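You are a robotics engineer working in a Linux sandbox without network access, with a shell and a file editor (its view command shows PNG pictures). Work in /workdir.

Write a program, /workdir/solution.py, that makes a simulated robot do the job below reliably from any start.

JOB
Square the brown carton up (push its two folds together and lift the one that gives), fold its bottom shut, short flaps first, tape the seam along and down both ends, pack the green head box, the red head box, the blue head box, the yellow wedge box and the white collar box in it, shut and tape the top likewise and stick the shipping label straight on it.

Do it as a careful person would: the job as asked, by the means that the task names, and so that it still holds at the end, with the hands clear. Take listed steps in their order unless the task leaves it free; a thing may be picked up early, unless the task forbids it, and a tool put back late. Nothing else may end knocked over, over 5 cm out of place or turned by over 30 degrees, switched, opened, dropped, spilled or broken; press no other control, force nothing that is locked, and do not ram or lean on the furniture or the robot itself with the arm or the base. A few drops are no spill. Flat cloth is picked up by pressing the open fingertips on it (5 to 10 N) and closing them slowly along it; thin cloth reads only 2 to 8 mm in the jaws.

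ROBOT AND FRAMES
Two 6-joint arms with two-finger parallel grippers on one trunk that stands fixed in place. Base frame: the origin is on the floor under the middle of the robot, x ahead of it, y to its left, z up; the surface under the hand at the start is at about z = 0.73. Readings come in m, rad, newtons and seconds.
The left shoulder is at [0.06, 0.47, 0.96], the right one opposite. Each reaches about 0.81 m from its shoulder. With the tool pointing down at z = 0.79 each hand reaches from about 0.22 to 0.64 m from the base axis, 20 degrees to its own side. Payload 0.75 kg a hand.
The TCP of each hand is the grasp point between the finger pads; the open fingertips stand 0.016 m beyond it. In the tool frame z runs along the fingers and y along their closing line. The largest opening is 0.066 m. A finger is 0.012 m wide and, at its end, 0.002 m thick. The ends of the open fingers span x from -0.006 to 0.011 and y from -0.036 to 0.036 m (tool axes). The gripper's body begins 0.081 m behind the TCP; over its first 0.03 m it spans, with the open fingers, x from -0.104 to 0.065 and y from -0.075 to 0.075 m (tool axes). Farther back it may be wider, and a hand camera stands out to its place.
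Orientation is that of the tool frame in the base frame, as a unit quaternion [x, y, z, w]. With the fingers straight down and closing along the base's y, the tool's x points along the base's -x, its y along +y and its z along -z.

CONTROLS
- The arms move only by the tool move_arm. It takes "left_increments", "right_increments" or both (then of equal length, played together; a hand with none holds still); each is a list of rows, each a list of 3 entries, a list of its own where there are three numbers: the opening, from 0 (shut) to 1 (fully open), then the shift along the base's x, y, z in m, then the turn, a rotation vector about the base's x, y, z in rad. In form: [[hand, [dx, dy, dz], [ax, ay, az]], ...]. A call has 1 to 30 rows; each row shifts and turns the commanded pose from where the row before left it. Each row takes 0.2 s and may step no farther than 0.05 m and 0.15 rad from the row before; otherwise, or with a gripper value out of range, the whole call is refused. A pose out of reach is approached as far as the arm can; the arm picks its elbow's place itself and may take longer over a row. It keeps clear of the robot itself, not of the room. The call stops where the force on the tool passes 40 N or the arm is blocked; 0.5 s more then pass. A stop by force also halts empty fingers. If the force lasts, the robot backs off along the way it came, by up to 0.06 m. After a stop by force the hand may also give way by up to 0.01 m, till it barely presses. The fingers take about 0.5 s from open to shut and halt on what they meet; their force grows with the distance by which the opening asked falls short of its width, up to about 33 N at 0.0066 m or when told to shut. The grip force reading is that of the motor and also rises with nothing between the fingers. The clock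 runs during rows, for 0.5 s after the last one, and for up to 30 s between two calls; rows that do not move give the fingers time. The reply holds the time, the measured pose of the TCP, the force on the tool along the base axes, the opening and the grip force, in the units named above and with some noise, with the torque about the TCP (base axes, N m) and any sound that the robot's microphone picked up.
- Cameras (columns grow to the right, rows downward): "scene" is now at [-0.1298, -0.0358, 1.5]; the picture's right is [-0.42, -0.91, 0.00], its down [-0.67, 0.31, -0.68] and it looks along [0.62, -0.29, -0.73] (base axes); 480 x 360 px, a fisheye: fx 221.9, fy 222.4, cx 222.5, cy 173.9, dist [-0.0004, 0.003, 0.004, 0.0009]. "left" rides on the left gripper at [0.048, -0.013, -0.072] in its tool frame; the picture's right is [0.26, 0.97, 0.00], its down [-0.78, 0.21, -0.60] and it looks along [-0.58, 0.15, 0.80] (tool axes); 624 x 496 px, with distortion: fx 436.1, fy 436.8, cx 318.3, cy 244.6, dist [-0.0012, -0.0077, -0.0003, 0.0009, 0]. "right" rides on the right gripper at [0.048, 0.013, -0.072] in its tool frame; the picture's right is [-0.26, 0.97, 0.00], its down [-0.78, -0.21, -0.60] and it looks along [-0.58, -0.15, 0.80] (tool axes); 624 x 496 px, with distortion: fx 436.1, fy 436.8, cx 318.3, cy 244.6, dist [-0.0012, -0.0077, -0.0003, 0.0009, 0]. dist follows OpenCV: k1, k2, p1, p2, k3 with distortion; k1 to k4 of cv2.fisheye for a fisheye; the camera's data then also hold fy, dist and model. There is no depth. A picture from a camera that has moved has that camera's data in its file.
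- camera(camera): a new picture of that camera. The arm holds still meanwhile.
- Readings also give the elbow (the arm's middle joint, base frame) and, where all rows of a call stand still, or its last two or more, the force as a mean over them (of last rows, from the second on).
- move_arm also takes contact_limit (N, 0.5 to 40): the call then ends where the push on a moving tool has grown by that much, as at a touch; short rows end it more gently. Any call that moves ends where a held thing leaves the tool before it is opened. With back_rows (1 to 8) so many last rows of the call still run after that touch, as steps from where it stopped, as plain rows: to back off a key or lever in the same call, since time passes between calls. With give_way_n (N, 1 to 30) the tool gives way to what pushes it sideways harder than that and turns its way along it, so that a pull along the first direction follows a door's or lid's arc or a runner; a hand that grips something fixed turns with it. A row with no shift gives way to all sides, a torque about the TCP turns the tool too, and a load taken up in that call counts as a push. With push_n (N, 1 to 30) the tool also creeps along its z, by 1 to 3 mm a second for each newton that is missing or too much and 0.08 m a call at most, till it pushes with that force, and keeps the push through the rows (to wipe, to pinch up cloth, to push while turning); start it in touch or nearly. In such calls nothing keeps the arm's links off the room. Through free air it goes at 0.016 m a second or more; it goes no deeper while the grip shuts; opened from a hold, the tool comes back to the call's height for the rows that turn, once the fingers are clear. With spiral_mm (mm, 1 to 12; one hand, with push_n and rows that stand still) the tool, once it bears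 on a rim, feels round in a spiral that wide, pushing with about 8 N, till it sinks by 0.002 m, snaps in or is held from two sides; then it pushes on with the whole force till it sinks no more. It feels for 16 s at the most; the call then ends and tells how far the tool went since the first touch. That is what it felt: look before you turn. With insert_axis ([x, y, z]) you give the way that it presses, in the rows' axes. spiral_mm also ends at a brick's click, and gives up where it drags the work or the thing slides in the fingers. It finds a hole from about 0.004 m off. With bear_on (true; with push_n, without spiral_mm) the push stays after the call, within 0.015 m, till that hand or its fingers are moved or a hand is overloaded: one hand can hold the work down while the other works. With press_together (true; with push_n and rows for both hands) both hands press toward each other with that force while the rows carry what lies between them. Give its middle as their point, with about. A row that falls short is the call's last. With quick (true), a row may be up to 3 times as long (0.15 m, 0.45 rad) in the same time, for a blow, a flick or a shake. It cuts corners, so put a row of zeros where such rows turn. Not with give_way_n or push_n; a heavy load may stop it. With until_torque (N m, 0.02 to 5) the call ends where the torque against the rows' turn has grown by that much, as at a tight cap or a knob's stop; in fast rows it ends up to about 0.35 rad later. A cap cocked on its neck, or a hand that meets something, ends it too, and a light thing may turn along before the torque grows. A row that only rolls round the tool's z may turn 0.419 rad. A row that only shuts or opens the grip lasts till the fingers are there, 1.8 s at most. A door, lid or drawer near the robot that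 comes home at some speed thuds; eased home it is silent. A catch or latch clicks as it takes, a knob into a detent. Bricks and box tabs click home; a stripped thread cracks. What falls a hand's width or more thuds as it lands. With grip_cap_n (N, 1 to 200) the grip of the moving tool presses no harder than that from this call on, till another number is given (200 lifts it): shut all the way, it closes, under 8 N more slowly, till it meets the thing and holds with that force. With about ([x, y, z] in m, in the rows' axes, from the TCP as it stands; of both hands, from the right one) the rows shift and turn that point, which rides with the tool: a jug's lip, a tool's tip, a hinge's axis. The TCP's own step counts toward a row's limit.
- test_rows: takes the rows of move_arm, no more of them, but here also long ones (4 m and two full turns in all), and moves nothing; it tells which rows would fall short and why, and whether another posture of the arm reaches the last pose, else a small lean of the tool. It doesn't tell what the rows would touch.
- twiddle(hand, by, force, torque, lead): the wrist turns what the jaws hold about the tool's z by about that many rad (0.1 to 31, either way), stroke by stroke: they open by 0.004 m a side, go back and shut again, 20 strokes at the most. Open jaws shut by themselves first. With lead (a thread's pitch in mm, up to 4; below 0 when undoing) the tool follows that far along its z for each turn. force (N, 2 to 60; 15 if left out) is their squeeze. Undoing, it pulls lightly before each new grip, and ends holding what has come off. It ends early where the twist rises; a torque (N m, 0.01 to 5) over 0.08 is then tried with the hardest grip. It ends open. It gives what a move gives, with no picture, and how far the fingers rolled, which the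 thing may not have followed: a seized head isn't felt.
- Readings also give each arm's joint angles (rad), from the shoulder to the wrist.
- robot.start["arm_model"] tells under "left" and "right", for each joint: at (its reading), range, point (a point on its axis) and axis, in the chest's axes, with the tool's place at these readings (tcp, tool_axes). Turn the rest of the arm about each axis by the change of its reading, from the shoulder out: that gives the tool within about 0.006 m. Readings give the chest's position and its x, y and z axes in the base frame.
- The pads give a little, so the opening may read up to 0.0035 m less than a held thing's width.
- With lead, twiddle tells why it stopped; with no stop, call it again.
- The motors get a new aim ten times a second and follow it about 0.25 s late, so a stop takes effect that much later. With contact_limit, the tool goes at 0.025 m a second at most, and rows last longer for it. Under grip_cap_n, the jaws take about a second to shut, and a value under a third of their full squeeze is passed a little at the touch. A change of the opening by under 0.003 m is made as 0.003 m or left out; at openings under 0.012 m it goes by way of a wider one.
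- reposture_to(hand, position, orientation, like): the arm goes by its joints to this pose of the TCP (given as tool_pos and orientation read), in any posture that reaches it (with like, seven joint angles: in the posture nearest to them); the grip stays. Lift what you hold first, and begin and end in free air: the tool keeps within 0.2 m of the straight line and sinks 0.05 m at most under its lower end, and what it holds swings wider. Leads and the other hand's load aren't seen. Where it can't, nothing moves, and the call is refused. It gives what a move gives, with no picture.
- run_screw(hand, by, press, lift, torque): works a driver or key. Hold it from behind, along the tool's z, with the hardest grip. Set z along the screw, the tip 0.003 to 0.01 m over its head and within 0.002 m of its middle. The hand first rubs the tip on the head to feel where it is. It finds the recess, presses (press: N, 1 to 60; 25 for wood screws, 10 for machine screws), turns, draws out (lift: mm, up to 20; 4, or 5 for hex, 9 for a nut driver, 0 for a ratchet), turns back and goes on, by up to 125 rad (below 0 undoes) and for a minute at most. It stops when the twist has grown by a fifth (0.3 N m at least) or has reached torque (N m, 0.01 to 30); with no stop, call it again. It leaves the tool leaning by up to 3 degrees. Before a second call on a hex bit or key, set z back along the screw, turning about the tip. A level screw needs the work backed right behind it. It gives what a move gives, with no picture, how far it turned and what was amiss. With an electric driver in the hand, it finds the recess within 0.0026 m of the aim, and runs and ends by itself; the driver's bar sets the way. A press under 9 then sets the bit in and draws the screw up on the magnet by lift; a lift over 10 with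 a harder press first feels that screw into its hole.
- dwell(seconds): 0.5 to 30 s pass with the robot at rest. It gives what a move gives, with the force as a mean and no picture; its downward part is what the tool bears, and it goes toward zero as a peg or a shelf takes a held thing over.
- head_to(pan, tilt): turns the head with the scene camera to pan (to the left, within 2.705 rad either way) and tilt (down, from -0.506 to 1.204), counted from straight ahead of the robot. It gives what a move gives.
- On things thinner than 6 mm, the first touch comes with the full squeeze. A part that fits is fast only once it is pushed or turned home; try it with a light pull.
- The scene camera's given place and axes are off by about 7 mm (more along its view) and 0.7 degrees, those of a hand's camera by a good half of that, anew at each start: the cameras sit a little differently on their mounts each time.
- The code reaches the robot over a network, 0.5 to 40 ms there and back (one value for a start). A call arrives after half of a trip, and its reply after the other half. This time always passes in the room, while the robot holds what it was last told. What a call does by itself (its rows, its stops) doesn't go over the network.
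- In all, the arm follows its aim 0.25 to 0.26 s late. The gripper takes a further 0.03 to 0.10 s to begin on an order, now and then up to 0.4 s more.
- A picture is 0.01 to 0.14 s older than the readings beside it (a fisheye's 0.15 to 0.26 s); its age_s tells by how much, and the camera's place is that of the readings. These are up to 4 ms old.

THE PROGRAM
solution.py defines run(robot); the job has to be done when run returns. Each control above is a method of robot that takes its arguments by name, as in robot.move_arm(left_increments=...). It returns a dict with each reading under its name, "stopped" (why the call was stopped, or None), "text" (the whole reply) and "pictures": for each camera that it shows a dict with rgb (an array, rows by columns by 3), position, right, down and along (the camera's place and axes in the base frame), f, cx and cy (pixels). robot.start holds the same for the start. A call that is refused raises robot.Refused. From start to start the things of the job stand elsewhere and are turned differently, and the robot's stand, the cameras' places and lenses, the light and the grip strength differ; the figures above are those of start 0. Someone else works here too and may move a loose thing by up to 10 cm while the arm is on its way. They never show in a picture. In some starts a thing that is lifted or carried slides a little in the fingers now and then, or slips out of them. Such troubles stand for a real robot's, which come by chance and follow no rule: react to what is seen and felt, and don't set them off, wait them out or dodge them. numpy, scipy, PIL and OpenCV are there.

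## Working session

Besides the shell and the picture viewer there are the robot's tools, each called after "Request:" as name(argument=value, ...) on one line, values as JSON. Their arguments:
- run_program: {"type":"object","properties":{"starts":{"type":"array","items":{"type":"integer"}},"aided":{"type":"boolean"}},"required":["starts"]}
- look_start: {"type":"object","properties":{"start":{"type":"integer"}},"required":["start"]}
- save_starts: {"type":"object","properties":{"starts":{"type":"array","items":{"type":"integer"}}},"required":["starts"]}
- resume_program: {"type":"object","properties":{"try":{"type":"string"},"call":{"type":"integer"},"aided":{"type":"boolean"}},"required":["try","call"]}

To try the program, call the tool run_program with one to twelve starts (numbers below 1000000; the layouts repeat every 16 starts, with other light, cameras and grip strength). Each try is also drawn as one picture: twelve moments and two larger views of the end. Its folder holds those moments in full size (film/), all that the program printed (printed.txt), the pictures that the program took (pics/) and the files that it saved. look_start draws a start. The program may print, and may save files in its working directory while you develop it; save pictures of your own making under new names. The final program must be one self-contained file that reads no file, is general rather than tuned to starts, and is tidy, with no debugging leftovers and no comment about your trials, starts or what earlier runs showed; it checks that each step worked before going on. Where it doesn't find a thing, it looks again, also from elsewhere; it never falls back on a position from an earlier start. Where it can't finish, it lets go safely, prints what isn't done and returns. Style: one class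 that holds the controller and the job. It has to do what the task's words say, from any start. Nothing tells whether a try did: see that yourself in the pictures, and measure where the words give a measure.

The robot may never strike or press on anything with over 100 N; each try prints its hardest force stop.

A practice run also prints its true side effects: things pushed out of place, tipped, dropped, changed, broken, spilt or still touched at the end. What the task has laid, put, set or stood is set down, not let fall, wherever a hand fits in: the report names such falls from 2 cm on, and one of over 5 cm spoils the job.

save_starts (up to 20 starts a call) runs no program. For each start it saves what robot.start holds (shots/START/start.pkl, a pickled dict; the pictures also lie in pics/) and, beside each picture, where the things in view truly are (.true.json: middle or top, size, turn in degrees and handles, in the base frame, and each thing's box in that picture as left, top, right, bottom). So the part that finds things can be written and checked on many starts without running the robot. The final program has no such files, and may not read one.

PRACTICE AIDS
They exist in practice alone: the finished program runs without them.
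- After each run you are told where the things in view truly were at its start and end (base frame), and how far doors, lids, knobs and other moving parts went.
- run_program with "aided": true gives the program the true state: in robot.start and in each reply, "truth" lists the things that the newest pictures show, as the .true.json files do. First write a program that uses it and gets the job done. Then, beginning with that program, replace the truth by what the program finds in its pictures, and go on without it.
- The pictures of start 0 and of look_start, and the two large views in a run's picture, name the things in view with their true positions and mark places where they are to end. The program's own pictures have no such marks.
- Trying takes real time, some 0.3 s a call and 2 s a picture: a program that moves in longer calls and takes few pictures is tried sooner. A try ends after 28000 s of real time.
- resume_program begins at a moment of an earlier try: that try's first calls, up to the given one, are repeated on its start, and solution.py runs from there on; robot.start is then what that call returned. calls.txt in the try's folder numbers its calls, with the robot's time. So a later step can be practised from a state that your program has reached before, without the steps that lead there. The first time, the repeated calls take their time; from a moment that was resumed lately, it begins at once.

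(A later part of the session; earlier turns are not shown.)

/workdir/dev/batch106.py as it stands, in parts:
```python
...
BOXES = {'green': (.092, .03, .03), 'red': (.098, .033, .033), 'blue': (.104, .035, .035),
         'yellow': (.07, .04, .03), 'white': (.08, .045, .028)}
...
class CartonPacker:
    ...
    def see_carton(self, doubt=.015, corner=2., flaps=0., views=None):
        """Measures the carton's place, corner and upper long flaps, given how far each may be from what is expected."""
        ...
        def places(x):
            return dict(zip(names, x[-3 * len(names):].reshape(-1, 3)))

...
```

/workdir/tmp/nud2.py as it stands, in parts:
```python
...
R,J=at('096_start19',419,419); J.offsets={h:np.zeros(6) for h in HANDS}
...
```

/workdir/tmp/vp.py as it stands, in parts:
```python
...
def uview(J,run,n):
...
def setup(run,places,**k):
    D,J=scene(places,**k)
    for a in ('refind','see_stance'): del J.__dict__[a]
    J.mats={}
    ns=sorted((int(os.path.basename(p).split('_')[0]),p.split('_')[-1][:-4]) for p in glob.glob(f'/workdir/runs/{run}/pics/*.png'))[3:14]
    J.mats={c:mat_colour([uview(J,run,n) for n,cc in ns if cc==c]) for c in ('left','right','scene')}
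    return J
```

```bash
cd /workdir; cat src/80_tape.py; cat runs/106_start134/printed.txt | tail -40
```

```text
    # Taping. The gun hangs nose down from the right hand and goes from right to left.

    def hold_gun(self, in_hand):
        self.in_hand, self.contact['right'] = in_hand, apply(in_hand, ROLLER)
        self.load['right'] = np.column_stack([apply(in_hand, GUN_BALLS[:, :3]), GUN_BALLS[:, 3]])
        self.weight['right'] = (apply(in_hand, (.1, .01, 0)), 5.)

    @staticmethod
    def gun_arc(place):
        """The tool's poses as the gun, with its nose on the table, swings in the fingers till it leans on the hand."""
        gun = flat(place, TABLE + GUN_HEIGHT)
        nose, axes = apply(gun, (.24, 0, -GUN_HEIGHT)), (gun @ GUN_GRIP)[:3, :3]
        arm = apply(gun, GUN_GRIP[:3, 3]) - nose
        return [pose(nose + rotation(gun[:3, 1] * a) @ arm, axes) for a in np.linspace(0, math.radians(GUN_SWING + 4), 6)]

    def gun_place(self, place):
        """The place, turned a little about the grip if the wrist cannot turn that far."""
        trials = [np.r_[place[:2] + ((rz(place[2]) - rz(place[2] + turn)) @ GUN_GRIP[:3, 3])[:2], place[2] + turn]
                  for turn in (0, 4, -4, 8, -8, 12)]
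        return max(trials, key=lambda trial: min(self.ease('right', self.gun_arc(trial)), .06))

    def take_gun(self):
        for _ in range(6):
            expected = self.places['gun']
            self.grip['right'] = 1.
            self.go('right', eye_at('right', apply(flat(expected), (.09, 0, GUN_HEIGHT)), .24, aim(expected[2])))
            if not self.refind(self.look('right'), 'gun'):
                self.seek('gun')
            if np.linalg.norm((self.places['gun'] - expected) / (.02, .02, 12)) > 1:
                continue
            grasp, *arc = self.gun_arc(self.gun_place(self.places['gun']))
            self.grip['right'] = .7
            self.go('right', shifted(grasp, UP * .07))
            self.settle('right', tries=2)
            if not self.move({'right': grasp}, speed=.08):
                self.settle('right', tries=3)
                self.jaws('right', 0, rows=6, grip_cap_n=16)
                if .017 < self.width('right') < .028:
                    self.held['right'] = 'gun', self.places.pop('gun')
                    self.gun_home = self.held['right'][1] if self.gun_home is None else self.gun_home
                    self.hold_gun(GUN_HELD)
                    REP('gripped')
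                    self.glide({'right': arc}, speed=.05)
                    self.jaws('right', 0, grip_cap_n=200)
                    REP('swung')
                    self.glide({'right': shifted(arc[-1], UP * .03)})
                    return
                self.jaws('right', .045, grip_cap_n=200)
            self.glide({'right': shifted(grasp, UP * .07)})
        raise RuntimeError('the tape gun could not be picked up')

    def lay_gun(self):
        """Lays the gun back where it was found; while the carton is yet to be turned over, out of its way."""
        place = self.gun_place(self.gun_home if self.packed else GUN_REST)
        arc = self.gun_arc(place)[::-1]
        self.go('right', shifted(arc[0], UP * .03), room=.015)
        self.settle('right', within=.004, tries=1)
        self.glide({'right': arc}, speed=.06)
        REP('laid')
        self.contact['right'] = TIP
        self.let_go('right', .05)
        self.places['gun'] = place
        self.glide({'right': shifted(arc[-1], UP * .07)})

    def spot_fallen_gun(self, view):
        """Seeks the gun by its red parts, in every stance; tells whether it was seen."""
        def trial(stance):
            model = partial(fallen_gun_layers, stance, view['pose'][:3, 3])
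            starts = [np.r_[blob - rz(heading)[:2, :2] @ point, heading] for blob in red for heading in range(0, 360, 15)
                      for point in apply(STANCES[stance], [X * -.045, X * .02, ROLL])[:, :2]]
            starts.sort(key=lambda place: -worth([view], model(place)))
            places = [search([view], model, place, (.02, .02, 8), 5) for place in starts[:2]]
            return max(((worth([view], model(place)), match(view, model(place)), stance, place) for place in places),
                       key=lambda item: item[0])

        things = [part for name, place in self.places.items() if name != 'gun'
                  for _, parts in self.layers(name, place) for part in parts]
        view = hidden(view, [PLINTH, *things], 3)
        red = list(blobs(view, 'red', TABLE + .035, .008, .04, 3))
        if not red:
            return False
        found = sorted(map(trial, STANCES), key=lambda item: -item[0])
        print('#fallen', view['camera'], [(round(w), round(float(m), 2), s) for w, m, s, p in found])
        _, score, stance, place = found[0]
        if score > .5:
            self.stance, self.places['gun'] = stance, place
        return score > .5

    def find_fallen_gun(self):
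        for hand, point in [(None, None), *LOOKOUTS]:
            self.park(*[other for other in HANDS if other != hand])
            if self.spot_fallen_gun(self.peer(hand, np.r_[point, TABLE], .4) if hand else self.look('scene')):
                middle = apply(flat(self.places['gun']), (.06, 0, GUN_HEIGHT))
                if self.spot_fallen_gun(self.peer('right' if middle[1] < 0 else 'left', middle, .36)):
                    return
        raise RuntimeError('the tape gun is not to be seen')

    def gun_at_hand(self, place):
        return self.ease('right', self.gun_arc(self.gun_place(place)), self.obstacles('gun'), .046) > 0

    def ways_to_shift_gun(self):
        """The paths by which the tool raises the gun by its handle's end till it hangs, and lays it on its plate."""
        def course(place, points, toward, tilt, lean=0):
            return [flat(place) @ pose((x, 0, z), rx(lean * (z < .11)) @ aim(toward, tilt)) for x, z in points]

        def free(spare):
            spine = apply(flat(spare), [(x, 0, .02) for x in (-.04, .05, .14, .22)])
            return distances(spine, others).min() > .09 and spine[:, 1].min() > -.76 and self.gun_at_hand(spare)

        place, others, over = self.places['gun'], self.obstacles('gun'), 180 * (self.stance == 'face')
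        spares = sorted(filter(free, np.mgrid[.27:.55:.05, -.75:-.4:.05, -180:180:30].reshape(3, -1).T),
                        key=lambda spare: np.linalg.norm(apply(flat(spare), X * .27) - apply(flat(place), X * .1)))
        for lean, tilt, toward in product((0, 15, -15, 28, -28), (0, 20), (0, 180)):
            up = course(place, RAISING, toward, tilt, lean)
            up.insert(0, shifted(up[0], up[0][:3, 2] * -.06))
            if self.ease('right', up[:3], others, .04) < 0:
                continue
            for spare, more in product(spares, (0, 360, -360)):
                down, turn = course(spare, LOWERING, toward + over, tilt), wrap(spare[2] + over - place[2]) + more
                across = [pose(up[-1][:3, 3] + (down[0] - up[-1])[:3, 3] * share, rz(turn * share) @ up[-1][:3, :3])
                          for share in np.linspace(0, 1, 9)[1:-1]]
                room = distances(np.array([frame[:3, 3] - UP * .3 for frame in (up[-1], *across)]), others)
                if room.min() >= min(room[0], .08) and self.ease('right', up + across + down, others, .022) > 0:
                    yield spare, up + across + down

    def draw_gun(self):
        """Draws the gun toward where it has more room."""
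        def merit(pull):
            room = distances(spine + pull, self.obstacles('gun')).min()
            return min(room, .09) - .2 * np.hypot(*(spine[1] + pull - SHOULDER['right'] - X * .35)[:2])

        spine = apply(flat(self.places['gun']), [(x, 0, .02) for x in (-.06, .09, .22)])
        top = apply(flat(self.places['gun']) @ STANCES[self.stance], (.105, .02, 0)) + UP * .027
        pull = max((rz(heading)[:, 0] * .08 for heading in range(0, 360, 20)), key=merit)
        require(self.draw('gun', top, pull), 'the tape gun lies out of reach')

    def shift_gun(self, spare, path):
        """Lays the gun on its plate in a free place; on the way it swings between the fingers."""
        above, grasp, *path = path
        print('#shift', spare, grasp[:3, 2].round(2))
        self.park('left')
        self.grip['right'] = .04 / JAW
        self.go('right', above)
        self.settle('right', tries=2)
        self.glide({'right': grasp}, speed=.06)
        self.settle('right')
        self.jaws('right', 0, rows=6, grip_cap_n=14)
        REP('handle')
        if self.width('right') > .017:
            self.weight['right'] = TIP, 3.
            self.move({'right': path}, speed=.1)
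            self.stance, self.places['gun'] = 'plate', spare
        REP('shifted')
        self.let_go('right', .05)
        self.glide({'right': shifted(self.goal['right'], UP * .07)}, grip_cap_n=200)

    def recover_gun(self):
        """Finds the gun after a fall, and brings it to lie on its plate where it can be taken."""
        for _ in range(8):
            self.find_fallen_gun()
            place = self.places['gun']
            if self.stance in ('roll', 'roller'):
                frame = flat(place) @ STANCES[self.stance]
                x, y, z = apply(frame, ROLL)
                self.tip_over('gun', np.r_[x, y, place[2]], .06, z + .05 - TABLE, -.03 * STANCES[self.stance][1, 2])
            elif self.stance == 'plate' and self.gun_at_hand(place):
                return
            elif way := next(self.ways_to_shift_gun(), None):
                self.shift_gun(*way)
            else:
                self.draw_gun()
        raise RuntimeError('the tape gun cannot be laid right')

    def see_gun(self):
        """Measures how the gun sits in the hand, and in the same views where the carton stands."""
        def in_hand(x):
            return nudged(self.in_hand @ pose(GUN_GRIP[:3, 3]), x) @ pose(-GUN_GRIP[:3, 3])

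        def model(x):
            return gun_layers(tool @ in_hand(x))

        views, tool = [self.look('scene'), self.look('left')], self.tool('right')
        gun = gun_layers(tool @ self.in_hand)[1][1]
        self.see_carton(doubt=.012, corner=1, flaps=2 * (self.upper[0] < 80), views=[hidden(view, gun, 12) for view in views])
        views = [hidden(view, self.layers('carton', self.places['carton'])[0][1]) for view in views]
        x = search(views, model, np.zeros(6), (.015, 0, 0, 0, .12, .09), 3)
        self.hold_gun(in_hand(fit(views, model, x, (.01, .002, .003, .01, .06, .05))[0]))
        require(abs(rotvec((inverse(GUN_HELD) @ self.in_hand)[:3, :3])[1]) < .11, 'the tape gun has slid in the fingers')

    def veer(self):
        """How far both hands turn at the left end to make up for the carton's heading, as they have little reach to spare."""
        return np.clip(TAPING[2] + 1 - self.places['carton'][2], 0, 7)

    def roller(self, x, z, lean=0, push=0 * UP):
        """The tool's pose that has the roller on the seam's line, a little askew if the arm needs that.

        The gun's nose leans along the way.
        """
        y = np.interp(x, (-.084, .108), (.002, -.005))  # the tape's pull draws the roller aside
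        axes = rz(np.interp(x, (.108, .133), (0, self.veer()))) @ ry(-lean) @ np.column_stack([-UP, -X, Y])
        trials = [self.rim() @ tip_at((x, y, z), rz(skew) @ axes, ROLLER) @ inverse(self.in_hand)
                  for skew in (0, -2, 2, -4, 4, -6)]
        return max(trials, key=lambda frame: min(self.ease('right', [frame], push=push), .01))

    def roll(self, *stops, push=0 * UP, speed=.04, wait=0):
        """Takes the roller through stops; tells whether tape was heard to come off the roll."""
        before = self.sounds.count('rip')
        self.glide({'right': [self.roller(*stop, push) for stop in stops]}, speed=speed, push={'right': push}, wait=wait)
        REP(f'{stops[-1]} {np.linalg.norm(push):.0f}')
        return self.sounds.count('rip') > before

    def dab(self, stop, way, forces=(9, 12, 13)):
        """Presses the roller on, harder each time, till the tape takes."""
        return any(self.roll(stop, push=way * force, speed=.03, wait=3) for force in forces)

    def pressing(self, x, y, directions, veer=0):
        """The pose of the left fingertips on the long flaps, in the first direction that the arm can take."""
        trials = [self.rim() @ tip_at((x, y, .004), rz(veer) @ aim(*direction)) for direction in directions]
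        return max(trials, key=lambda frame: min(self.ease('left', [shifted(frame, UP * .04)]),
                                                 self.ease('left', [frame], push=-UP * 17), .02))

    def tape(self):
        """Lays a strip up the right end, along the seam and down the left end, and notes where it took."""
        self.grip['left'] = 1.
        self.go('right', self.roller(-.155, .045, -8))
        self.go('left', shifted(self.pressing(*ON_BOTH_FLAPS), UP * .086))
        self.see_gun()
        along = self.rim()[:3, 0]
        both_flaps, far_flap = self.pressing(*ON_BOTH_FLAPS), self.pressing(*ON_FAR_FLAP, self.veer())
        self.glide({'left': shifted(both_flaps, UP * .066)})
        self.settle('left', tries=2)
        self.glide({'left': both_flaps}, speed=.04, push={'left': -UP * 16})
        require(self.miss('left')[2] > -.016, 'the flaps cannot be pressed shut')
        self.roll((-.146, .02, -8), (-.144, -.045, -8), speed=.08)
        self.settle('right')
        self.sounds = ''
        took = [any(self.dab((-.126, z, -6), along) for z in (-.039, -.033))]
        took.append(any([self.dab((-.126, z, -6), along) for z in (-.022, -.008)]))
        self.roll((-.127, .008, -5), push=along * 4, speed=.03)
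        self.roll((-.12, .026, -3), (-.084, .026, 2))
        self.settle('right')
        took.append(self.dab((-.084, .016, 2), -UP))
        took.append(self.roll((-.06, .016, 6), (-.01, .016, 6), push=-UP * 8))
        self.glide({'left': shifted(both_flaps, UP * .026)}, speed=.04)
        self.grip['left'] = .013 / JAW
        self.glide({'left': [shifted(both_flaps, UP * .036 + along * .03), shifted(far_flap, UP * .031)]})
        self.settle('left', tries=2)
        self.move({'left': far_flap}, speed=.04, push={'left': -UP * 16})
        require(self.reply['left_wrist_force'][2] > 8, 'the carton cannot be held down')
        took.append(self.roll((.07, .016, 6), (.108, .016, 0), push=-UP * 8))
        self.roll((.122, .021, -18), (.133, .01, -38), (.136, -.006, -57))
        down = []
        for z in -.006, -.017, -.029:
            self.roll((.135, z, -57))
            self.settle('right', within=.003, tries=2)
            down.append(self.dab((.127, z, -57), -along, (8, 11)))
            self.roll((.135, z, -57))
        took.append(sum(down) > 1)
        print('#took', took, down, 'snap' in self.sounds)
        self.roll((.15, -.042, -45), (.15, .04, -20), speed=.05)
        self.upper[:], self.taped = 90, self.taped | took
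        self.move({'right': self.roller(.11, .13, -10)}, speed=.06)
        self.grip['left'] = .4
        self.move({'left': shifted(far_flap, UP * .035 - far_flap[:3, 2] * .02)})
Trouble with folding the top shut: the near flap is jammed
Trouble with taping the top: a move was cut short (right hand out of reach, approached as far as the arm can)
Trouble with taping the top: a move was cut short (right hand out of reach, approached as far as the arm can)
Trouble with taping the top: a move was cut short (right hand out of reach, approached as far as the arm can)
Trouble with taping the top: a move was cut short (right hand out of reach, approached as far as the arm can)
Trouble with taping the top: a move was cut short (right hand out of reach, approached as far as the arm can)
Not done: taping the top, sticking the label on, putting the tape gun back
```

```bash
cd /workdir; ls runs/106_start134/; ls runs/106_start134/pics | grep png | tr '\n' ' '; grep -n "" runs/106_start134/calls.txt | sed -n '530,700p' | cut -c1-170 | grep -v "^$" | awk 'NR%1==0' | head -60; cat tmp/up.py
```

```text
calls.txt
film
film.png
pics
printed.txt
solution.py
000_left.png 000_right.png 000_scene.png 008_scene.png 011_right.png 013_right.png 016_right.png 019_right.png 021_right.png 025_left.png 028_left.png 030_left.png 033_left.png 035_left.png 038_scene.png 042_left.png 048_scene.png 058_left.png 065_scene.png 074_left.png 081_scene.png 093_right.png 101_scene.png 111_scene.png 112_scene.png 121_scene.png 130_scene.png 138_scene.png 139_scene.png 170_scene.png 192_scene.png 203_scene.png 213_scene.png 226_scene.png 239_scene.png 253_scene.png 270_scene.png 272_scene.png 273_left.png 282_scene.png 284_right.png 296_scene.png 297_left.png 343_scene.png 354_scene.png 373_scene.png 375_left.png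 393_left.png 397_right.png 415_right.png 418_left.png 434_left.png 436_left.png 452_left.png 454_left.png 469_left.png 471_scene.png 489_scene.png 498_scene.png 515_scene.png 520_scene.png 521_scene.png 523_scene.png 524_left.png 526_scene.png 527_scene.png 540_scene.png 557_scene.png 559_scene.png 560_left.png 566_scene.png 573_scene.png 580_scene.png 582_right.png 593_scene.png 594_left.png 613_scene.png 622_scene.png 623_scene.png 625_scene.png 626_left.png 628_right.png 639_scene.png 640_left.png 657_scene.png 667_scene.png 669_scene.png 670_left.png 672_right.png 682_scene.png 683_left.png 699_scene.png 709_scene.png 711_scene.png 712_left.png 714_right.png 724_scene.png 725_left.png 745_scene.png 755_scene.png 756_scene.png 758_scene.png 759_left.png 761_right.png 775_scene.png 776_left.png 795_scene.png 530:530 958.5 s move_arm
531:531 959.6 s move_arm
532:532 965.2 s move_arm
533:533 965.2 s camera
534:534 971.5 s move_arm
535:535 972.2 s move_arm
536:536 972.9 s move_arm
537:537 974.4 s move_arm
538:538 975.5 s move_arm
539:539 981.3 s move_arm
540:540 981.3 s camera
541:541 983.8 s move_arm
542:542 983.8 s camera
543:543 986.2 s move_arm
544:544 987.7 s move_arm
545:545 988.4 s move_arm
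546:546 989.1 s move_arm
547:547 992.2 s move_arm
548:548 995.0 s move_arm
549:549 996.5 s move_arm
550:550 997.4 s move_arm
551:551 1003.1 s move_arm
552:552 1009.3 s move_arm
553:553 1009.3 s camera
554:554 1009.4 s camera
555:555 1011.1 s move_arm
556:556 1011.8 s move_arm
557:557 1014.2 s move_arm
558:558 1016.0 s move_arm
559:559 1016.7 s move_arm
560:560 1017.4 s move_arm
561:561 1018.1 s move_arm
562:562 1019.8 s move_arm
563:563 1021.5 s move_arm
564:564 1023.2 s move_arm
565:565 1024.5 s move_arm
566:566 1026.0 s move_arm
567:567 1026.8 s move_arm
568:568 1028.5 s move_arm
569:569 1030.0 s move_arm
570:570 1032.0 s dwell
571:571 1034.5 s move_arm
572:572 1036.2 s move_arm
573:573 1036.2 s camera
574:574 1037.2 s reposture_to
575:575 1043.1 s move_arm
576:576 1043.8 s reposture_to
577:577 1050.5 s move_arm
578:578 1053.4 s move_arm
579:579 1054.9 s move_arm
580:580 1056.0 s move_arm
581:581 1058.5 s move_arm
582:582 1058.5 s camera
583:583 1058.8 s camera
584:584 1064.6 s move_arm
585:585 1064.6 s camera
586:586 1064.7 s camera
587:587 1068.5 s move_arm
588:588 1068.6 s camera
589:589 1071.0 s move_arm
"""up.py cols scale RUN n1,n2.. : montage from a run's pics folder"""
import sys,glob,cv2,numpy as np
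cols,sc=int(sys.argv[1]),float(sys.argv[2]); o=[]
for run,ns in zip(sys.argv[3::2],sys.argv[4::2]):
  for n in ns.split(','):
    for p in sorted(glob.glob(f'/workdir/runs/{run}/pics/{int(n):03d}_*.png')):
        im=cv2.imread(p); scene='scene' in p
        im=im[40:200,130:345] if scene else im[::-1,::-1]
        im=cv2.resize(im,(int(624*sc),int(480*sc)),interpolation=cv2.INTER_CUBIC if scene else cv2.INTER_AREA); im=np.clip(im*min(2.2,max(1,235/np.percentile(im,99))),0,255).astype(np.uint8)
        cv2.putText(im,f'{run[9:]}:{n}',(3,14),0,.5,(0,255,255)); o.append(im)
o+=[o[0]*0]*(-len(o)%cols); cv2.imwrite('/workdir/tmp/a.png',np.vstack([np.hstack(o[i:i+cols]) for i in range(0,len(o),cols)]))
```

```bash
cd /workdir; python3 tmp/up.py 4 0.6 106_start134 471,489,498,515,520,523,524,526,540,557,559,560,566,573,580,593,594,613,795,776
```

```text
(no output)
```

View /workdir/tmp/a.png

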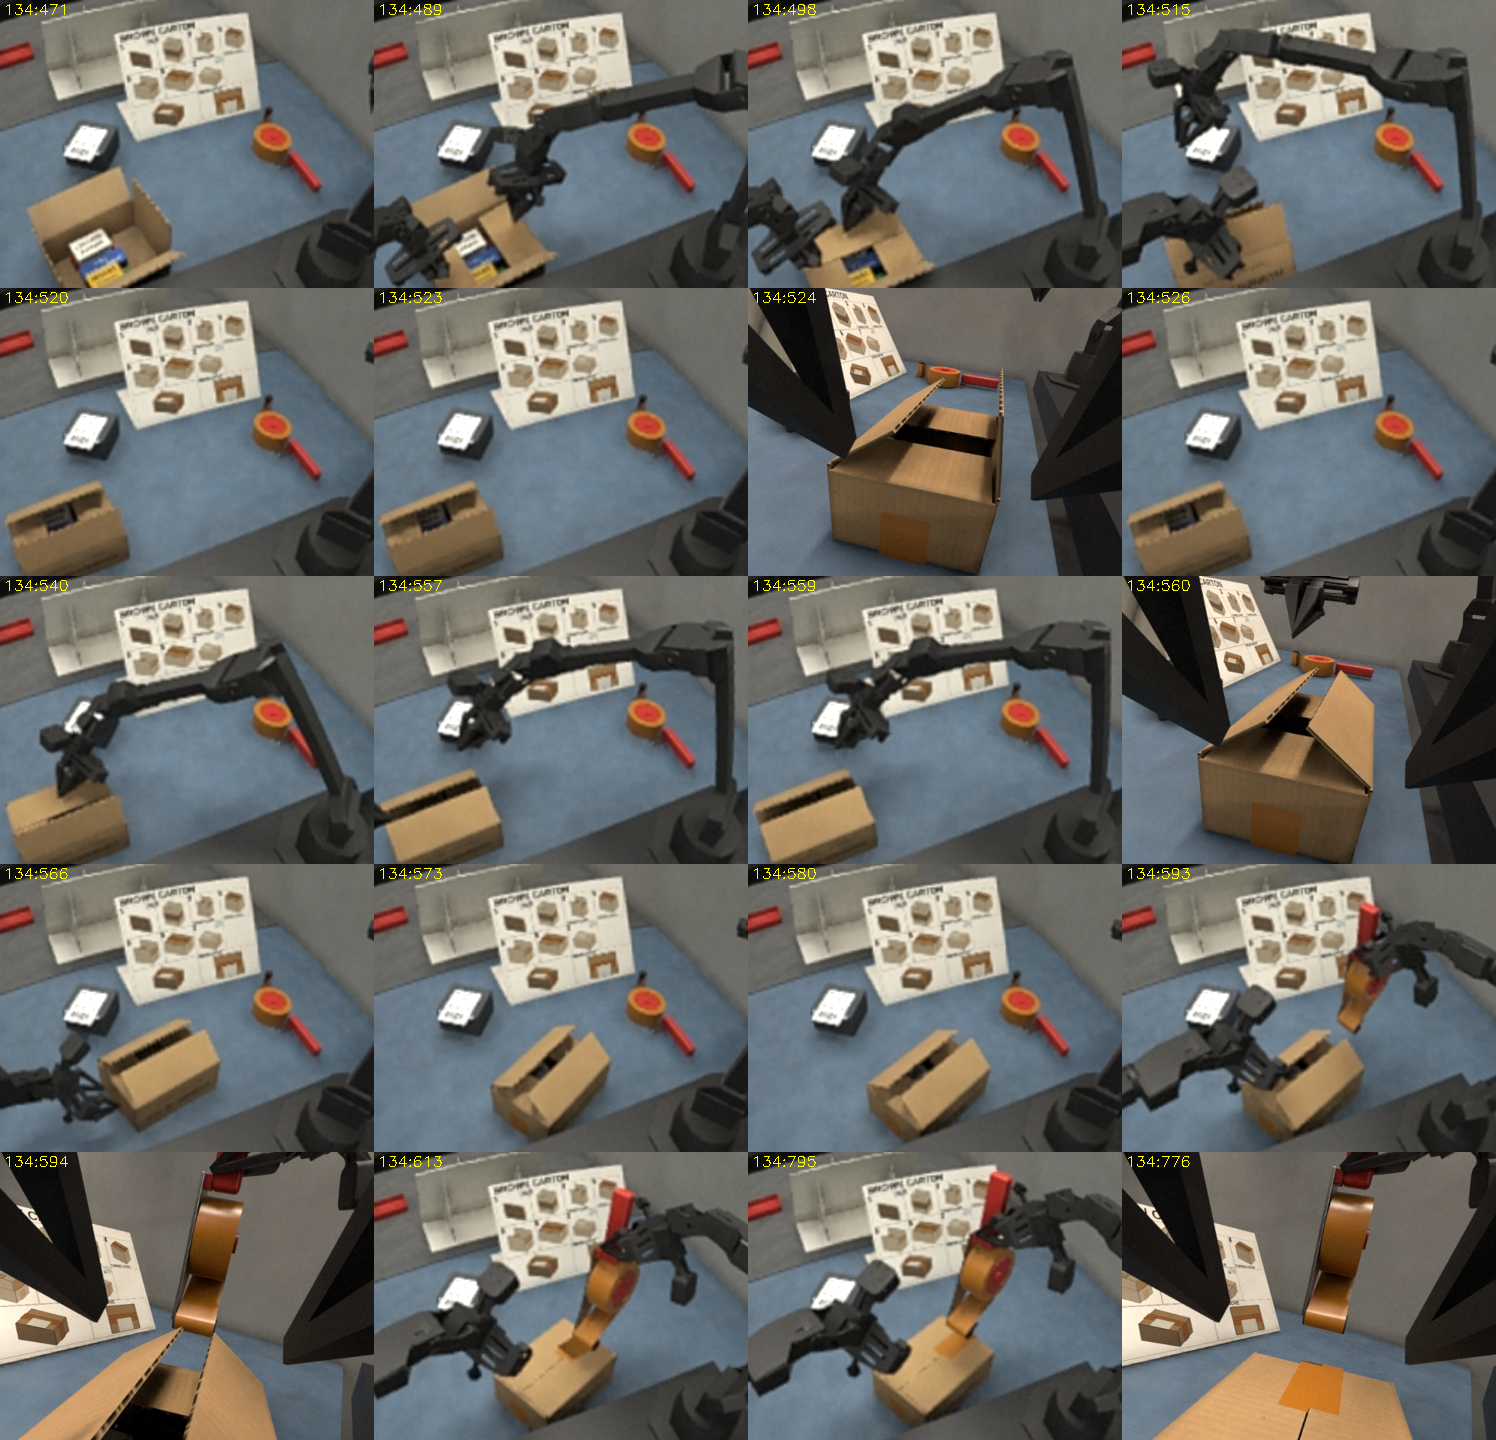

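```bash
cd /workdir; cat tmp/vp.py; cat tmp/v1.py; cat src/00_head.py; sed -n 1,140p src/30_vis.py | grep -n "^[A-Z_, ]* =" | head -5; grep -n "^[A-Z_, ]* =" src/30_vis.py | tail -70
```

```text
"""views from the pictures of an unaided run (uncalibrated)"""
from d2 import *
import json
def uview(J,run,n):
    p=glob.glob(f'/workdir/runs/{run}/pics/{n:03d}_*.png')[0]; cam=p.split('_')[-1][:-4]; pic=json.load(open(p[:-3]+'json')); z=2 if cam=='scene' else 1
    rgb=cv2.imread(p)[...,::-1]
    v={'camera':cam,'model':pic['model'],'dist':pic['dist'],'rgb':cv2.resize(rgb.astype(np.float32),None,fx=z,fy=z),'focal':np.array([pic['f'],pic['fy']])*z,'middle':(np.array([pic['cx'],pic['cy']])+.5)*z-.5,
       'pose':pose(pic['position'],np.column_stack([pic[k] for k in('right','down','along')]))}
    if cam in J.mats:
        v['colours']=colour_maps(v,J.mats[cam]); dark=np.uint8(v['colours']['dark']>127)
        v['blind']=(cv2.dilate(cv2.morphologyEx(dark,cv2.MORPH_OPEN,disc(6)),disc(2))*(cam!='scene')).astype(np.float32)
    return v
def setup(run,places,**k):
    D,J=scene(places,**k)
    for a in ('refind','see_stance'): del J.__dict__[a]
    J.mats={}
    ns=sorted((int(os.path.basename(p).split('_')[0]),p.split('_')[-1][:-4]) for p in glob.glob(f'/workdir/runs/{run}/pics/*.png'))[3:14]
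    J.mats={c:mat_colour([uview(J,run,n) for n,cc in ns if cc==c]) for c in ('left','right','scene')}
    return J
from vp import *
run='106_start133'; J=setup(run,{'white':(.28,.26,90),'label':(.587,-.112,20),'carton':(.285,-.072,97)},edge=.365)
print(J.packing_grips('white',J.places['white'])[0][0])
v=uview(J,run,424); print(J.refind(v,'white'),J.places['white'],match(v,J.layers('white',J.places['white'])))
a=show(v,J.layers('white',J.places['white'])); J.see_stance(v,'white'); print(J.sizes['white'],J.places['white'],len(J.packing_grips('white',J.places['white'])),len(J.any_grips('white',J.places['white'])))
cv2.imwrite('/workdir/tmp/a.png',np.hstack([a,cv2.cvtColor(v['colours']['white'],cv2.COLOR_GRAY2BGR)]))
"""Squares, tapes, packs and labels a carton with two arms.

Poses are 4 x 4 matrices in the base frame. Lengths are in metres, forces in newtons, joint angles in
radians and all other angles in degrees.
"""
import math
from functools import partial
from itertools import product, takewhile, tee

import cv2
import numpy as np
from scipy.ndimage import map_coordinates
from scipy.spatial.transform import Rotation

X, Y, UP = np.eye(3)
HANDS = ('left', 'right')
OTHER = {'left': 'right', 'right': 'left'}
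SIDE = {'left': 1, 'right': -1}

# The arms.
SHOULDER = {hand: np.array([.06, .47 * SIDE[hand], .96]) for hand in HANDS}
UPPER_ARM, FOREARM, TOOL, ELBOW_BEND = .3059, .3, .1997, .1957
LIMITS = np.array([[-3.054, 3.054], [-1.815, 1.2217], [.035, 3.106],
                   [-3.054, 3.054], [-1.8326, 2.199], [-3.054, 3.054]])
SERVO_GIVE = 1 / np.array([75., 260., 150., 38., 95., 40.])  # rad per N m, seen by the motors
LINK_GIVE = np.array([0, .0002, .0005, .006, .005, 0])  # rad per N m, unseen by the motors
DROOP = np.array([0, .0027, .0028, .01, .01, 0])  # rad per N m of the arm's own weight
STICTION = np.array([.003, .003, .002, .003, .003, .004])  # rad
LOADED_STICTION = np.array([0, .0009, .0015, 0, 0, 0])  # rad per N m of the arm's own weight
STRIDE = np.array([1, 1, .8, .45, .45, .3])  # how much of the arm each joint swings
JAW = .066
TIP = np.array([.0035, 0, .017])
LENS = {hand: (np.array([.048, -.013 * SIDE[hand], -.072]), np.array([-.58, .15 * SIDE[hand], .8]))
        for hand in HANDS}
FINGER_BALLS = np.array([[.0035, .002, .011, .006], [.002, .006, -.005, .01],
                         [0, .011, -.025, .015], [-.003, .016, -.05, .02]])
PALM_BALLS = np.array(
    [[x, y, -.095, .022] for x in (-.02, .01) for y in (-.055, -.028, 0, .028, .055)]
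    + [[-.085, 0, -.108, .034], [-.05, 0, -.12, .025], [.05, .013, -.08, .018], [.05, -.013, -.08, .018],
       [0, 0, -.135, .04], [0, 0, -.17, .04], [0, 0, -.2, .045]])

# The things.
TABLE = .73
LENGTH, WIDTH, HEIGHT, FLAP, BOARD = .22, .15, .096, .076, .0035
SPRUNG_BACK = 53  # where a long flap stays once it has been creased
BOXES = {'green': (.092, .03, .03), 'red': (.098, .033, .033), 'blue': (.104, .035, .035),
         'yellow': (.07, .04, .03), 'white': (.08, .045, .028)}
BOX_WEIGHTS = {'green': 3., 'red': 4., 'blue': 5., 'yellow': 1., 'white': 1.}
LABEL, FEEDER = (.114, .076), (.118, .12, .075)
GUN_HEIGHT = .029  # of its handle's middle as it lies; the gun's x runs from there to its nose
ROLLER = np.array([.231, -.0326, 0])
ROLL = np.array([.1285, .0265, 0])
236:PLINTH = slab((.27, 1.3, .1), (.04, 0, .78))
237:BODY = [region((-1, -.6, 0), (.175, .6, .83)), region((-1, -.2, 0), (-.03, .2, 1.7))]
238:BODY_ROOM = .012  # the robot refuses to be sent closer to its own body
239:LEAFLET = bounds(pose((.63, -.42, TABLE), ry(17)), [slab((.2, .58, .28), (.1, 0, .14))])
240:FURNITURE = [*BODY, LEAFLET, region((-1, -2, 0), (2, -.83, 2))]  # with the wall
241:GUN_HEAD = slab((.07, .07, .058), (.213, -.015, 0))
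243:STANCES = {'plate': pose(UP * GUN_HEIGHT), 'face': pose(UP * .021, ry(-4) @ rx(180)),
247:SIGNS = {'carton': ('brown', .008, .11, .22, (-.075, 0), range(45, 136, 9)),
251:TITLES = {'carton': 'carton', 'gun': 'tape gun', 'label': 'label', **{name: name + ' box' for name in BOXES}}
254:HEAD = {'pan': -.4, 'tilt': 1.}
255:PARKED = {'left': pose((.3, .55, 1.05), aim(0)), 'right': pose((.22, -.7, 1.05), aim(-50))}
256:SURVEY = {'right': ((.37, -.2), [(-30, 15, 60), (60, 45, -150), (90, 45, 120), (-60, 45, -150), (-180, 30, 90)]),
258:LOOKOUTS = [('right', (.32, -.62)), ('left', (.45, .25)), ('left', (.42, 0)), ('right', (.47, -.25)), ('right', (.5, -.55))]
259:WORK_AREA = [region((.1, -.46, 0), (x, y, 1)) for x, y in ((.335, .19), (.385, .15), (.43, .115), (.475, .04))]
260:SQUARING, FOLDING = np.array([[.335, -.145, 92], [.33, -.075, 98]])
261:TAPING, PACKING = np.array([[.297, -.23, 103], [.297, -.075, 92]])
262:STOPOVER = np.array([.4, 0, 90])
263:OPEN_CARTON = bounds(flat(PACKING), [slab((LENGTH, .28, .16), UP * .08)])
264:GUN_GRIP, GUN_SWING = pose((.054, 0, -.003), aim(0, 10)), 28
265:GUN_HELD = inverse(pose((.049, 0, -.005), aim(0, 37.5)))  # swung in the fingers till it rests on the hand's camera
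266:GUN_BALLS = np.array([[x, 0, 0, .016] for x in (-.055, -.03, 0, .03, .06)]
269:GUN_REST = np.array([.33, -.65, 0])
271:RAISING = (-.052, .023), (-.045, .1), (-.03, .25), (.03, .288), (.11, .298), (.11, .325)
272:LOWERING = (.28, .325), (.28, .298), (.2, .296), (.13, .278), (.07, .245), (.02, .2), (-.02, .14), (-.052, .027)
274:ON_BOTH_FLAPS = .07, 0, [(180, 45), (180, 50), (180, 40)]
275:ON_FAR_FLAP = .09, -.05, [(136, 68, 0), (139, 65, 0), (142, 66, -15), (145, 62, -40)]
276:NUDGING = ('right', 28, 0), ('right', 22, 0), ('left', 50, 0), ('left', 50, 12), ('left', 48, 20)  # tilt and lean
277:DRAWING = (15, 15), (30, 20), (45, 45), (45, 25), (50, 30), (55, 30), (-20, -10)  # the tool's first and last tilt
278:BRACING = (-3, 20, 45, 90), (0, 5.5, 6, 0)  # a flap's angle, and the force that then keeps the empty carton in place
279:PACKING_TILT = 20
280:GRIP_HEIGHTS = {'green': .022, 'red': .022, 'blue': .031, 'yellow': .022, 'white': .022}
282:LANES = {'green': (.018, .052, 20, 0), 'red': (.018, -.0505, -20, 0), 'blue': (.018, 0, 0, 0),
284:HAND_LANE = .01  # how far to the left the fingers go down
285:CONTENTS = slab((.14, .135, .07), (.018, 0, -.008))
286:PEELING = ((.045, .002), (0, -.002), (.002, .01), (.009, .025), (.021, .045), (.04, .065), (.05, .095))
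287:LAYING = ((-.024, .1, 18), (-.022, .06, 18), (-.009, .035, 20), (-.001, .012, 24), (.06, .012, 25))
289:PUSHES = ((2, 8), (2, 16), (2, 22), (2.5, 26), (3.5, 26), (6, 26), (10, 22), (15, 18), (22, 15), (32, 12), (45, 10),
```

```bash
cd /workdir; cat src/40_ctrl.py; cat tmp/d2.py
```

```text
class CartonPacker:
    """Controls both arms and does the job."""

    def __init__(self, robot):
        self.robot, self.reply = robot, robot.start
        self.offsets = {hand: np.zeros(6) for hand in HANDS}
        self.mounts = {camera: np.zeros(6) for camera in (*HANDS, 'scene')}
        self.mats = {}
        self.grip = dict.fromkeys(HANDS, 1.)
        self.held = dict.fromkeys(HANDS)  # a thing's name and how it is gripped
        self.load = {hand: np.zeros((0, 4)) for hand in HANDS}  # balls round what is held, in tool axes
        self.weight = {hand: (TIP, 0.) for hand in HANDS}
        self.contact = dict.fromkeys(HANDS, TIP)
        self.push = {hand: np.zeros(3) for hand in HANDS}
        self.trim = {hand: np.zeros(6) for hand in HANDS}
        self.drift = {hand: np.zeros(6) for hand in HANDS}  # the way each joint turned last, from -1 to 1
        self.sent = {hand: self.reading(hand) for hand in HANDS}
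        self.goal = {hand: self.tool(hand) for hand in HANDS}
        self.unsure = set(HANDS)  # hands whose commanded pose is not exactly known
        self.bending = {}  # for a hand at a flap: its poses by the flap's angle, the first angle and the present one
        self.sounds = ''
        self.in_hand = GUN_HELD  # the gun in the right tool's axes
        self.gun_home, self.stance = None, 'plate'
        self.taped = np.zeros(6, bool)  # for each stretch of the seam that faces up
        self.seat = None  # of the label on the carton, once it lies there
        self.places = {}  # of the things that lie on the table
        self.sizes = dict(BOXES)  # as the boxes lie
        self.packed = []
        self.table_edge = 0.  # on the left
        self.headroom = .09  # kept above the table on the way
        self.lying, self.corner, self.upper, self.lower = True, 2., np.zeros(4), np.zeros(4)  # of the carton

    # Readings.

    def reading(self, hand):
        return pose(self.reply[hand + '_tool_pos'], Rotation.from_quat(self.reply[hand + '_orientation']).as_matrix())

    def joints(self, hand):
        return np.delete(np.array(self.reply[hand + '_joint angles']), 2)

    def width(self, hand):
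        return self.reply[hand + '_width']

    def torques(self, hand, q, push):
        """What the joints bear from a push and from the weight that is held."""
        tool, points, axes = chain(hand, q)
        middle, weight = self.weight[hand]
        loads = ((self.contact[hand], push), (middle, UP * weight))
        return sum((np.cross(apply(tool, point) - points, force) * axes).sum(1) for point, force in loads)

    def error(self, hand, q):
        """How far each joint truly is from its reading."""
        return self.offsets[hand] + LINK_GIVE * (gravity(hand, q) - self.torques(hand, q, self.push[hand]))

    def tool(self, hand):
        q = self.joints(hand)
        return forward(hand, q + self.error(hand, q)) @ inverse(forward(hand, q)) @ self.reading(hand)

    def order(self, hand, q, push=0 * UP):
        """The joint angles to ask for so that the joints truly come to q."""
        weight, load = gravity(hand, q), self.torques(hand, q, push)
        friction = (STICTION + LOADED_STICTION * np.abs(weight)) * self.drift[hand]
        return q - self.offsets[hand] + (SERVO_GIVE + LINK_GIVE) * load - (DROOP + LINK_GIVE) * weight + friction

    def note_turn(self, hand, turn):
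        self.drift[hand] = np.clip(self.drift[hand] + turn / .004, -1, 1)

    def posture(self, hand, frame, near=None):
        near = self.joints(hand) if near is None else near
        q = solve(hand, frame, near)
        return near if q is None else q

    def miss(self, hand):
        return difference(self.tool(hand), self.goal[hand])

    def balls(self, hand):
        return np.vstack([hand_balls(max(self.width(hand), self.grip[hand] * JAW)), self.load[hand]])

    # Motion.

    def play(self, rows, **options):
        """Sends one call of rows per hand; returns why it ended early, if it did."""
        before = {hand: self.reading(hand) for hand in rows}
        self.reply = self.robot.move_arm(**{hand + '_increments': r for hand, r in rows.items()}, **options)
        self.sounds += self.reply.get('heard', '') + ' '
        why = self.reply['stopped'] or next((key for key in self.reply if 'out of reach' in key), None)
        if why or 'push_n' in options:
            self.unsure |= set(HANDS if why else rows)
        halted = HANDS if self.reply['stopped'] and 'contact_limit' not in options else rows if why else ()
        for hand in halted:
            if "row's line" in why and hand in rows:
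                whole = np.sum([np.r_[shift, turn] for _, shift, turn in rows[hand]], axis=0)
                share = whole[:3] @ (self.reading(hand) - before[hand])[:3, 3] / (whole[:3] @ whole[:3])
                self.sent[hand] = moved(self.sent[hand], whole * (share - 1))
            else:
                self.sent[hand] = self.reading(hand)
            self.push[hand], self.trim[hand], self.goal[hand] = np.zeros(3), np.zeros(6), self.tool(hand)
        return why

    def row(self, hand, target):
        step = difference(self.sent[hand], target)
        step[:3] *= min(1, .0499 / (np.linalg.norm(step[:3]) + 1e-9))
        step[3:] *= min(1, .149 / (np.linalg.norm(step[3:]) + 1e-9))
        self.sent[hand] = moved(self.sent[hand], step)
        return [self.grip[hand], step[:3].tolist(), step[3:].tolist()]

    def move(self, paths, speed=.15, turn=.5, push=None, wait=0, **options):
        """Moves hands together along straight lines through a pose or as many poses each.

        push gives the force with which each hand is to bear on its contact, at the end or at each pose.
        """
        paths = {hand: [self.goal[hand], *np.reshape(path, (-1, 4, 4))] for hand, path in paths.items()}
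        count = len(next(iter(paths.values()))) - 1
        forces = {hand: np.vstack([self.push[hand], np.broadcast_to((push or {}).get(hand, 0.), (count, 3))])
                  for hand in paths}
        costs = np.full(count, 1e-6)
        for hand, path in paths.items():
            steps = np.array([difference(a, b) for a, b in zip(path, path[1:])])
            costs = np.max([costs, np.linalg.norm(steps[:, :3], axis=1) / (.2 * speed),
                            np.linalg.norm(steps[:, 3:], axis=1) / (.2 * turn),
                            np.linalg.norm(np.diff(forces[hand], axis=0), axis=1) / 3], axis=0)
        total = np.r_[0, np.cumsum(costs)]
        shares = np.interp(np.linspace(0, total[-1], math.ceil(total[-1]) + 1)[1:], total, np.arange(count + 1))
        shares = np.r_[shares, [count] * wait]
        for first in range(0, len(shares), 30):
            rows = {hand: [] for hand in paths}
            for hand, path in paths.items():
                q = self.posture(hand, self.goal[hand])
                for share in shares[first:first + 30]:
                    k = min(int(share), count - 1)
                    goal = self.goal[hand] = blend(path[k], path[k + 1], share - k)
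                    self.push[hand] = forces[hand][k] + (share - k) * (forces[hand][k + 1] - forces[hand][k])
                    q, before = self.posture(hand, goal, q), q
                    self.note_turn(hand, q - before)
                    target = forward(hand, self.order(hand, q, self.push[hand])) @ inverse(forward(hand, q)) @ goal
                    rows[hand].append(self.row(hand, moved(target, self.trim[hand])))
            why = self.play(rows, **options)
            if why:
                return why
        return None

    def glide(self, paths, **options):
        """A move that has to run to its end."""
        why = self.move(paths, **options)
        require(not why, f'a move was cut short ({why})')

    def settle(self, *hands, within=.002, tries=3):
        """Makes up for what the joints' friction leaves of a move."""
        for _ in range(tries):
            off = [hand for hand in hands if np.linalg.norm(self.miss(hand)[:3]) > within]
            if not off:
                return
            for hand in off:
                self.note_turn(hand, self.posture(hand, self.goal[hand]) - self.posture(hand, self.tool(hand)))
                self.trim[hand] = self.trim[hand] + .75 * self.miss(hand)
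            self.glide({hand: self.goal[hand] for hand in off}, push=dict(self.push))

    def touch(self, hand, expected, way=-UP, doubt=.007, force=4):
        """Moves slowly on till the hand meets something near a pose; returns by how much it went beyond that pose."""
        for _ in range(3):
            met = self.move({hand: shifted(expected, way * (doubt + .012))}, speed=.02, contact_limit=force)
            beyond = way @ (self.tool(hand) - expected)[:3, 3]
            if not met or beyond > -doubt:
                break
        return np.clip(beyond, -doubt, doubt)

    def jaws(self, hand, opening, rows=4, **options):
        self.grip[hand] = min(opening / JAW, 1.)
        return self.move({hand: self.goal[hand]}, push=dict(self.push), wait=rows, **options)

    def gap_function(self, hand, obstacles):
        """The distance of that arm, by its joint angles, from the obstacles and the other arm."""
        other, balls = OTHER[hand], self.balls(hand)
        others, sizes = arm_balls(other, self.joints(other) + self.offsets[other], self.balls(other))

        def gap(q):
            points, radii = arm_balls(hand, q, balls)
            between = np.linalg.norm(points[:, None] - others, axis=2) - radii[:, None] - sizes
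            return min((distances(points, obstacles) - radii).min(), between.min() - .01,
                       clearance(hand, q - self.offsets[hand], self.grip[hand] * JAW, BODY) - BODY_ROOM / 2)
        return gap

    def ease(self, hand, poses, obstacles=(), opening=0., bend=1, room=0., push=None):
        """How well a hand can pass through poses; below 0 it is short of reach or of room."""
        q, worst = solve(hand, poses[0], bend=bend), 1.
        for frame in poses:
            q = None if q is None else solve(hand, frame, q)
            if q is None:
                return -1.
            asked = q - self.offsets[hand] if push is None else self.order(hand, q, push)
            worst = min(worst, margin(asked) - .06, asked[4] * bend - .25)
            if worst > -.1:
                worst = min(worst, 30 * (clearance(hand, asked, opening, BODY) - BODY_ROOM))
            if obstacles and worst > 0:
                worst = min(worst, 30 * (clearance(hand, q, opening, obstacles) - room))
        return worst

    def go(self, hand, goal, room=.025, speed=.22, bend=1):
        """Takes a hand to a pose by its joints, round everything that is known."""
        end = solve(hand, goal, bend=bend)
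        require(margin(end) > 0, f'the {hand} hand cannot reach {goal[:3, 3].round(2)}')
        self.push[hand], self.trim[hand] = np.zeros(3), np.zeros(6)
        begin = self.posture(hand, self.sent[hand])
        if hand in self.unsure:
            self.reposture(hand, begin)
        obstacles = [*self.obstacles(), region((-1, -2, 0), (2, 2, TABLE + self.headroom))]
        way = plan(2 * begin - self.order(hand, begin), end, self.gap_function(hand, obstacles), room)
        require(way, f'there is no free way for the {hand} hand')
        self.note_turn(hand, way[-1] - way[-2])
        way = [begin] + [self.order(hand, q) for q in way[1:]]
        rows = []
        for a, b in zip(way, way[1:]):
            if a[4] * b[4] < 0:  # a straight wrist is crossed by its pitch alone
                straight, side = a + (b - a) * a[4] / (a[4] - b[4]), np.eye(6)[4] * np.sign(a[4]) * .15
                self.send(hand, rows + self.joint_rows(hand, a, straight + side, speed))
                rows, a = [], straight - side
                self.reposture(hand, a)
            rows += self.joint_rows(hand, a, b, speed)
        self.goal[hand] = goal
        self.send(hand, rows)

    def reposture(self, hand, q):
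        frame = self.sent[hand] = forward(hand, q)
        self.unsure.discard(hand)
        self.reply = self.robot.reposture_to(hand=hand, position=frame[:3, 3].tolist(), like=np.insert(q, 2, 0).tolist(),
                                             orientation=Rotation.from_matrix(frame[:3, :3]).as_quat().tolist())

    def joint_rows(self, hand, a, b, speed):
        frames = [forward(hand, q) for q in np.linspace(a, b, 21)]
        steps = np.array([difference(p, q) for p, q in zip(frames, frames[1:])]) * 20
        count = max(np.abs(b - a).max() / .2, np.linalg.norm(steps[:, :3], axis=1).max() / (.2 * speed),
                    np.linalg.norm(steps[:, 3:], axis=1).max() / .13)
        return [self.row(hand, forward(hand, q)) for q in np.linspace(a, b, int(count) + 2)[1:]]

    def send(self, hand, rows):
        """Plays rows, starting each call gently, as a jerk reads like a knock."""
        for first in range(0, len(rows), 29):
            (grip, *step), *rest = rows[first:first + 29]
            why = self.play({hand: [[grip, *np.multiply(step, share).tolist()] for share in (.35, .65)] + rest})
            require(not why, f'the {hand} hand was stopped on its way ({why})')
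import sys; sys.dont_write_bytecode=True; sys.path.insert(0,'/workdir/dev')
import h; from h import *
import dr
os.makedirs('/tmp/dry',exist_ok=True); os.chdir('/tmp/dry'); h.DRY=True
def scene(places,edge=.41,stage='pack'):
    D=dr.Dry(); R,J,mark,rep=begin(D,'102_start0',37); D.state['heard']='';  real.REP=lambda t:0; J.seek=lambda n:0
    J.table_edge=edge; gun=J.places['gun']; J.places={k:np.array(v,float) for k,v in places.items()}; J.places.setdefault('gun',gun)
    if stage!='flat':
        J.lying=False; J.corner=90.; J.lower=np.full(4,90.); J.upper=np.array([-33.,0,-33,0]) if stage=='pack' else np.full(4,90.); J.places.setdefault('carton',PACKING.copy())
    return D,J
```

```bash
cd /workdir/tmp; cat > v2.py <<'E'
from vp import *
run='106_start134'; J=setup(run,{'label':(.587,-.112,20),'carton':(.285,-.072,97)},stage='top')
J.packed=list(BOXES); J.upper=np.array([53.,92,53,92])
if 'see_carton' in J.__dict__: del J.__dict__['see_carton']
for n,st in ((471,None),(520,None),(559,(.285,-.07,95)),(566,(.29,-.2,103)),(573,(.3,-.25,115)),(580,(.3,-.25,115)),(622,None),(667,None),(709,None),(756,None)):
    v=uview(J,run,n)
    if st: J.places['carton']=np.array(st,float)
    if n>600: J.upper[:]=90
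    for d in (.03,.015): s=J.see_carton(d,views=[v])
    print(n,J.places['carton'].round(3),round(s,2))
E
python3 v2.py; sed -n '566,600p' ../runs/106_start134/calls.txt | tr '\n' ';'
```

```text
471 [ 0.382 -0.069 97.889] 0.82
520 [ 0.341 -0.008 92.948] 0.79
559 [ 0.341 -0.009 93.086] 0.79
566 [  0.359  -0.232 101.998] 0.78
573 [  0.311  -0.258 116.897] 0.76
580 [  0.299  -0.262 111.489] 0.75
622 [  0.301  -0.264 112.415] 0.76
667 [  0.302  -0.266 112.636] 0.76
709 [  0.303  -0.269 112.625] 0.76
756 [  0.304  -0.272 112.589] 0.76
566 1026.0 s move_arm;567 1026.8 s move_arm;568 1028.5 s move_arm;569 1030.0 s move_arm;570 1032.0 s dwell;571 1034.5 s move_arm;572 1036.2 s move_arm;573 1036.2 s camera;574 1037.2 s reposture_to;575 1043.1 s move_arm;576 1043.8 s reposture_to;577 1050.5 s move_arm;578 1053.4 s move_arm;579 1054.9 s move_arm;580 1056.0 s move_arm;581 1058.5 s move_arm;582 1058.5 s camera;583 1058.8 s camera;584 1064.6 s move_arm;585 1064.6 s camera;586 1064.7 s camera;587 1068.5 s move_arm;588 1068.6 s camera;589 1071.0 s move_arm;590 1071.7 s move_arm;591 1072.4 s move_arm;592 1073.9 s move_arm;593 1076.9 s move_arm;594 1079.6 s move_arm;595 1081.1 s move_arm;596 1082.0 s move_arm;597 1087.7 s move_arm;598 1089.2 s move_arm;599 1089.3 s camera;600 1089.3 s camera;
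```

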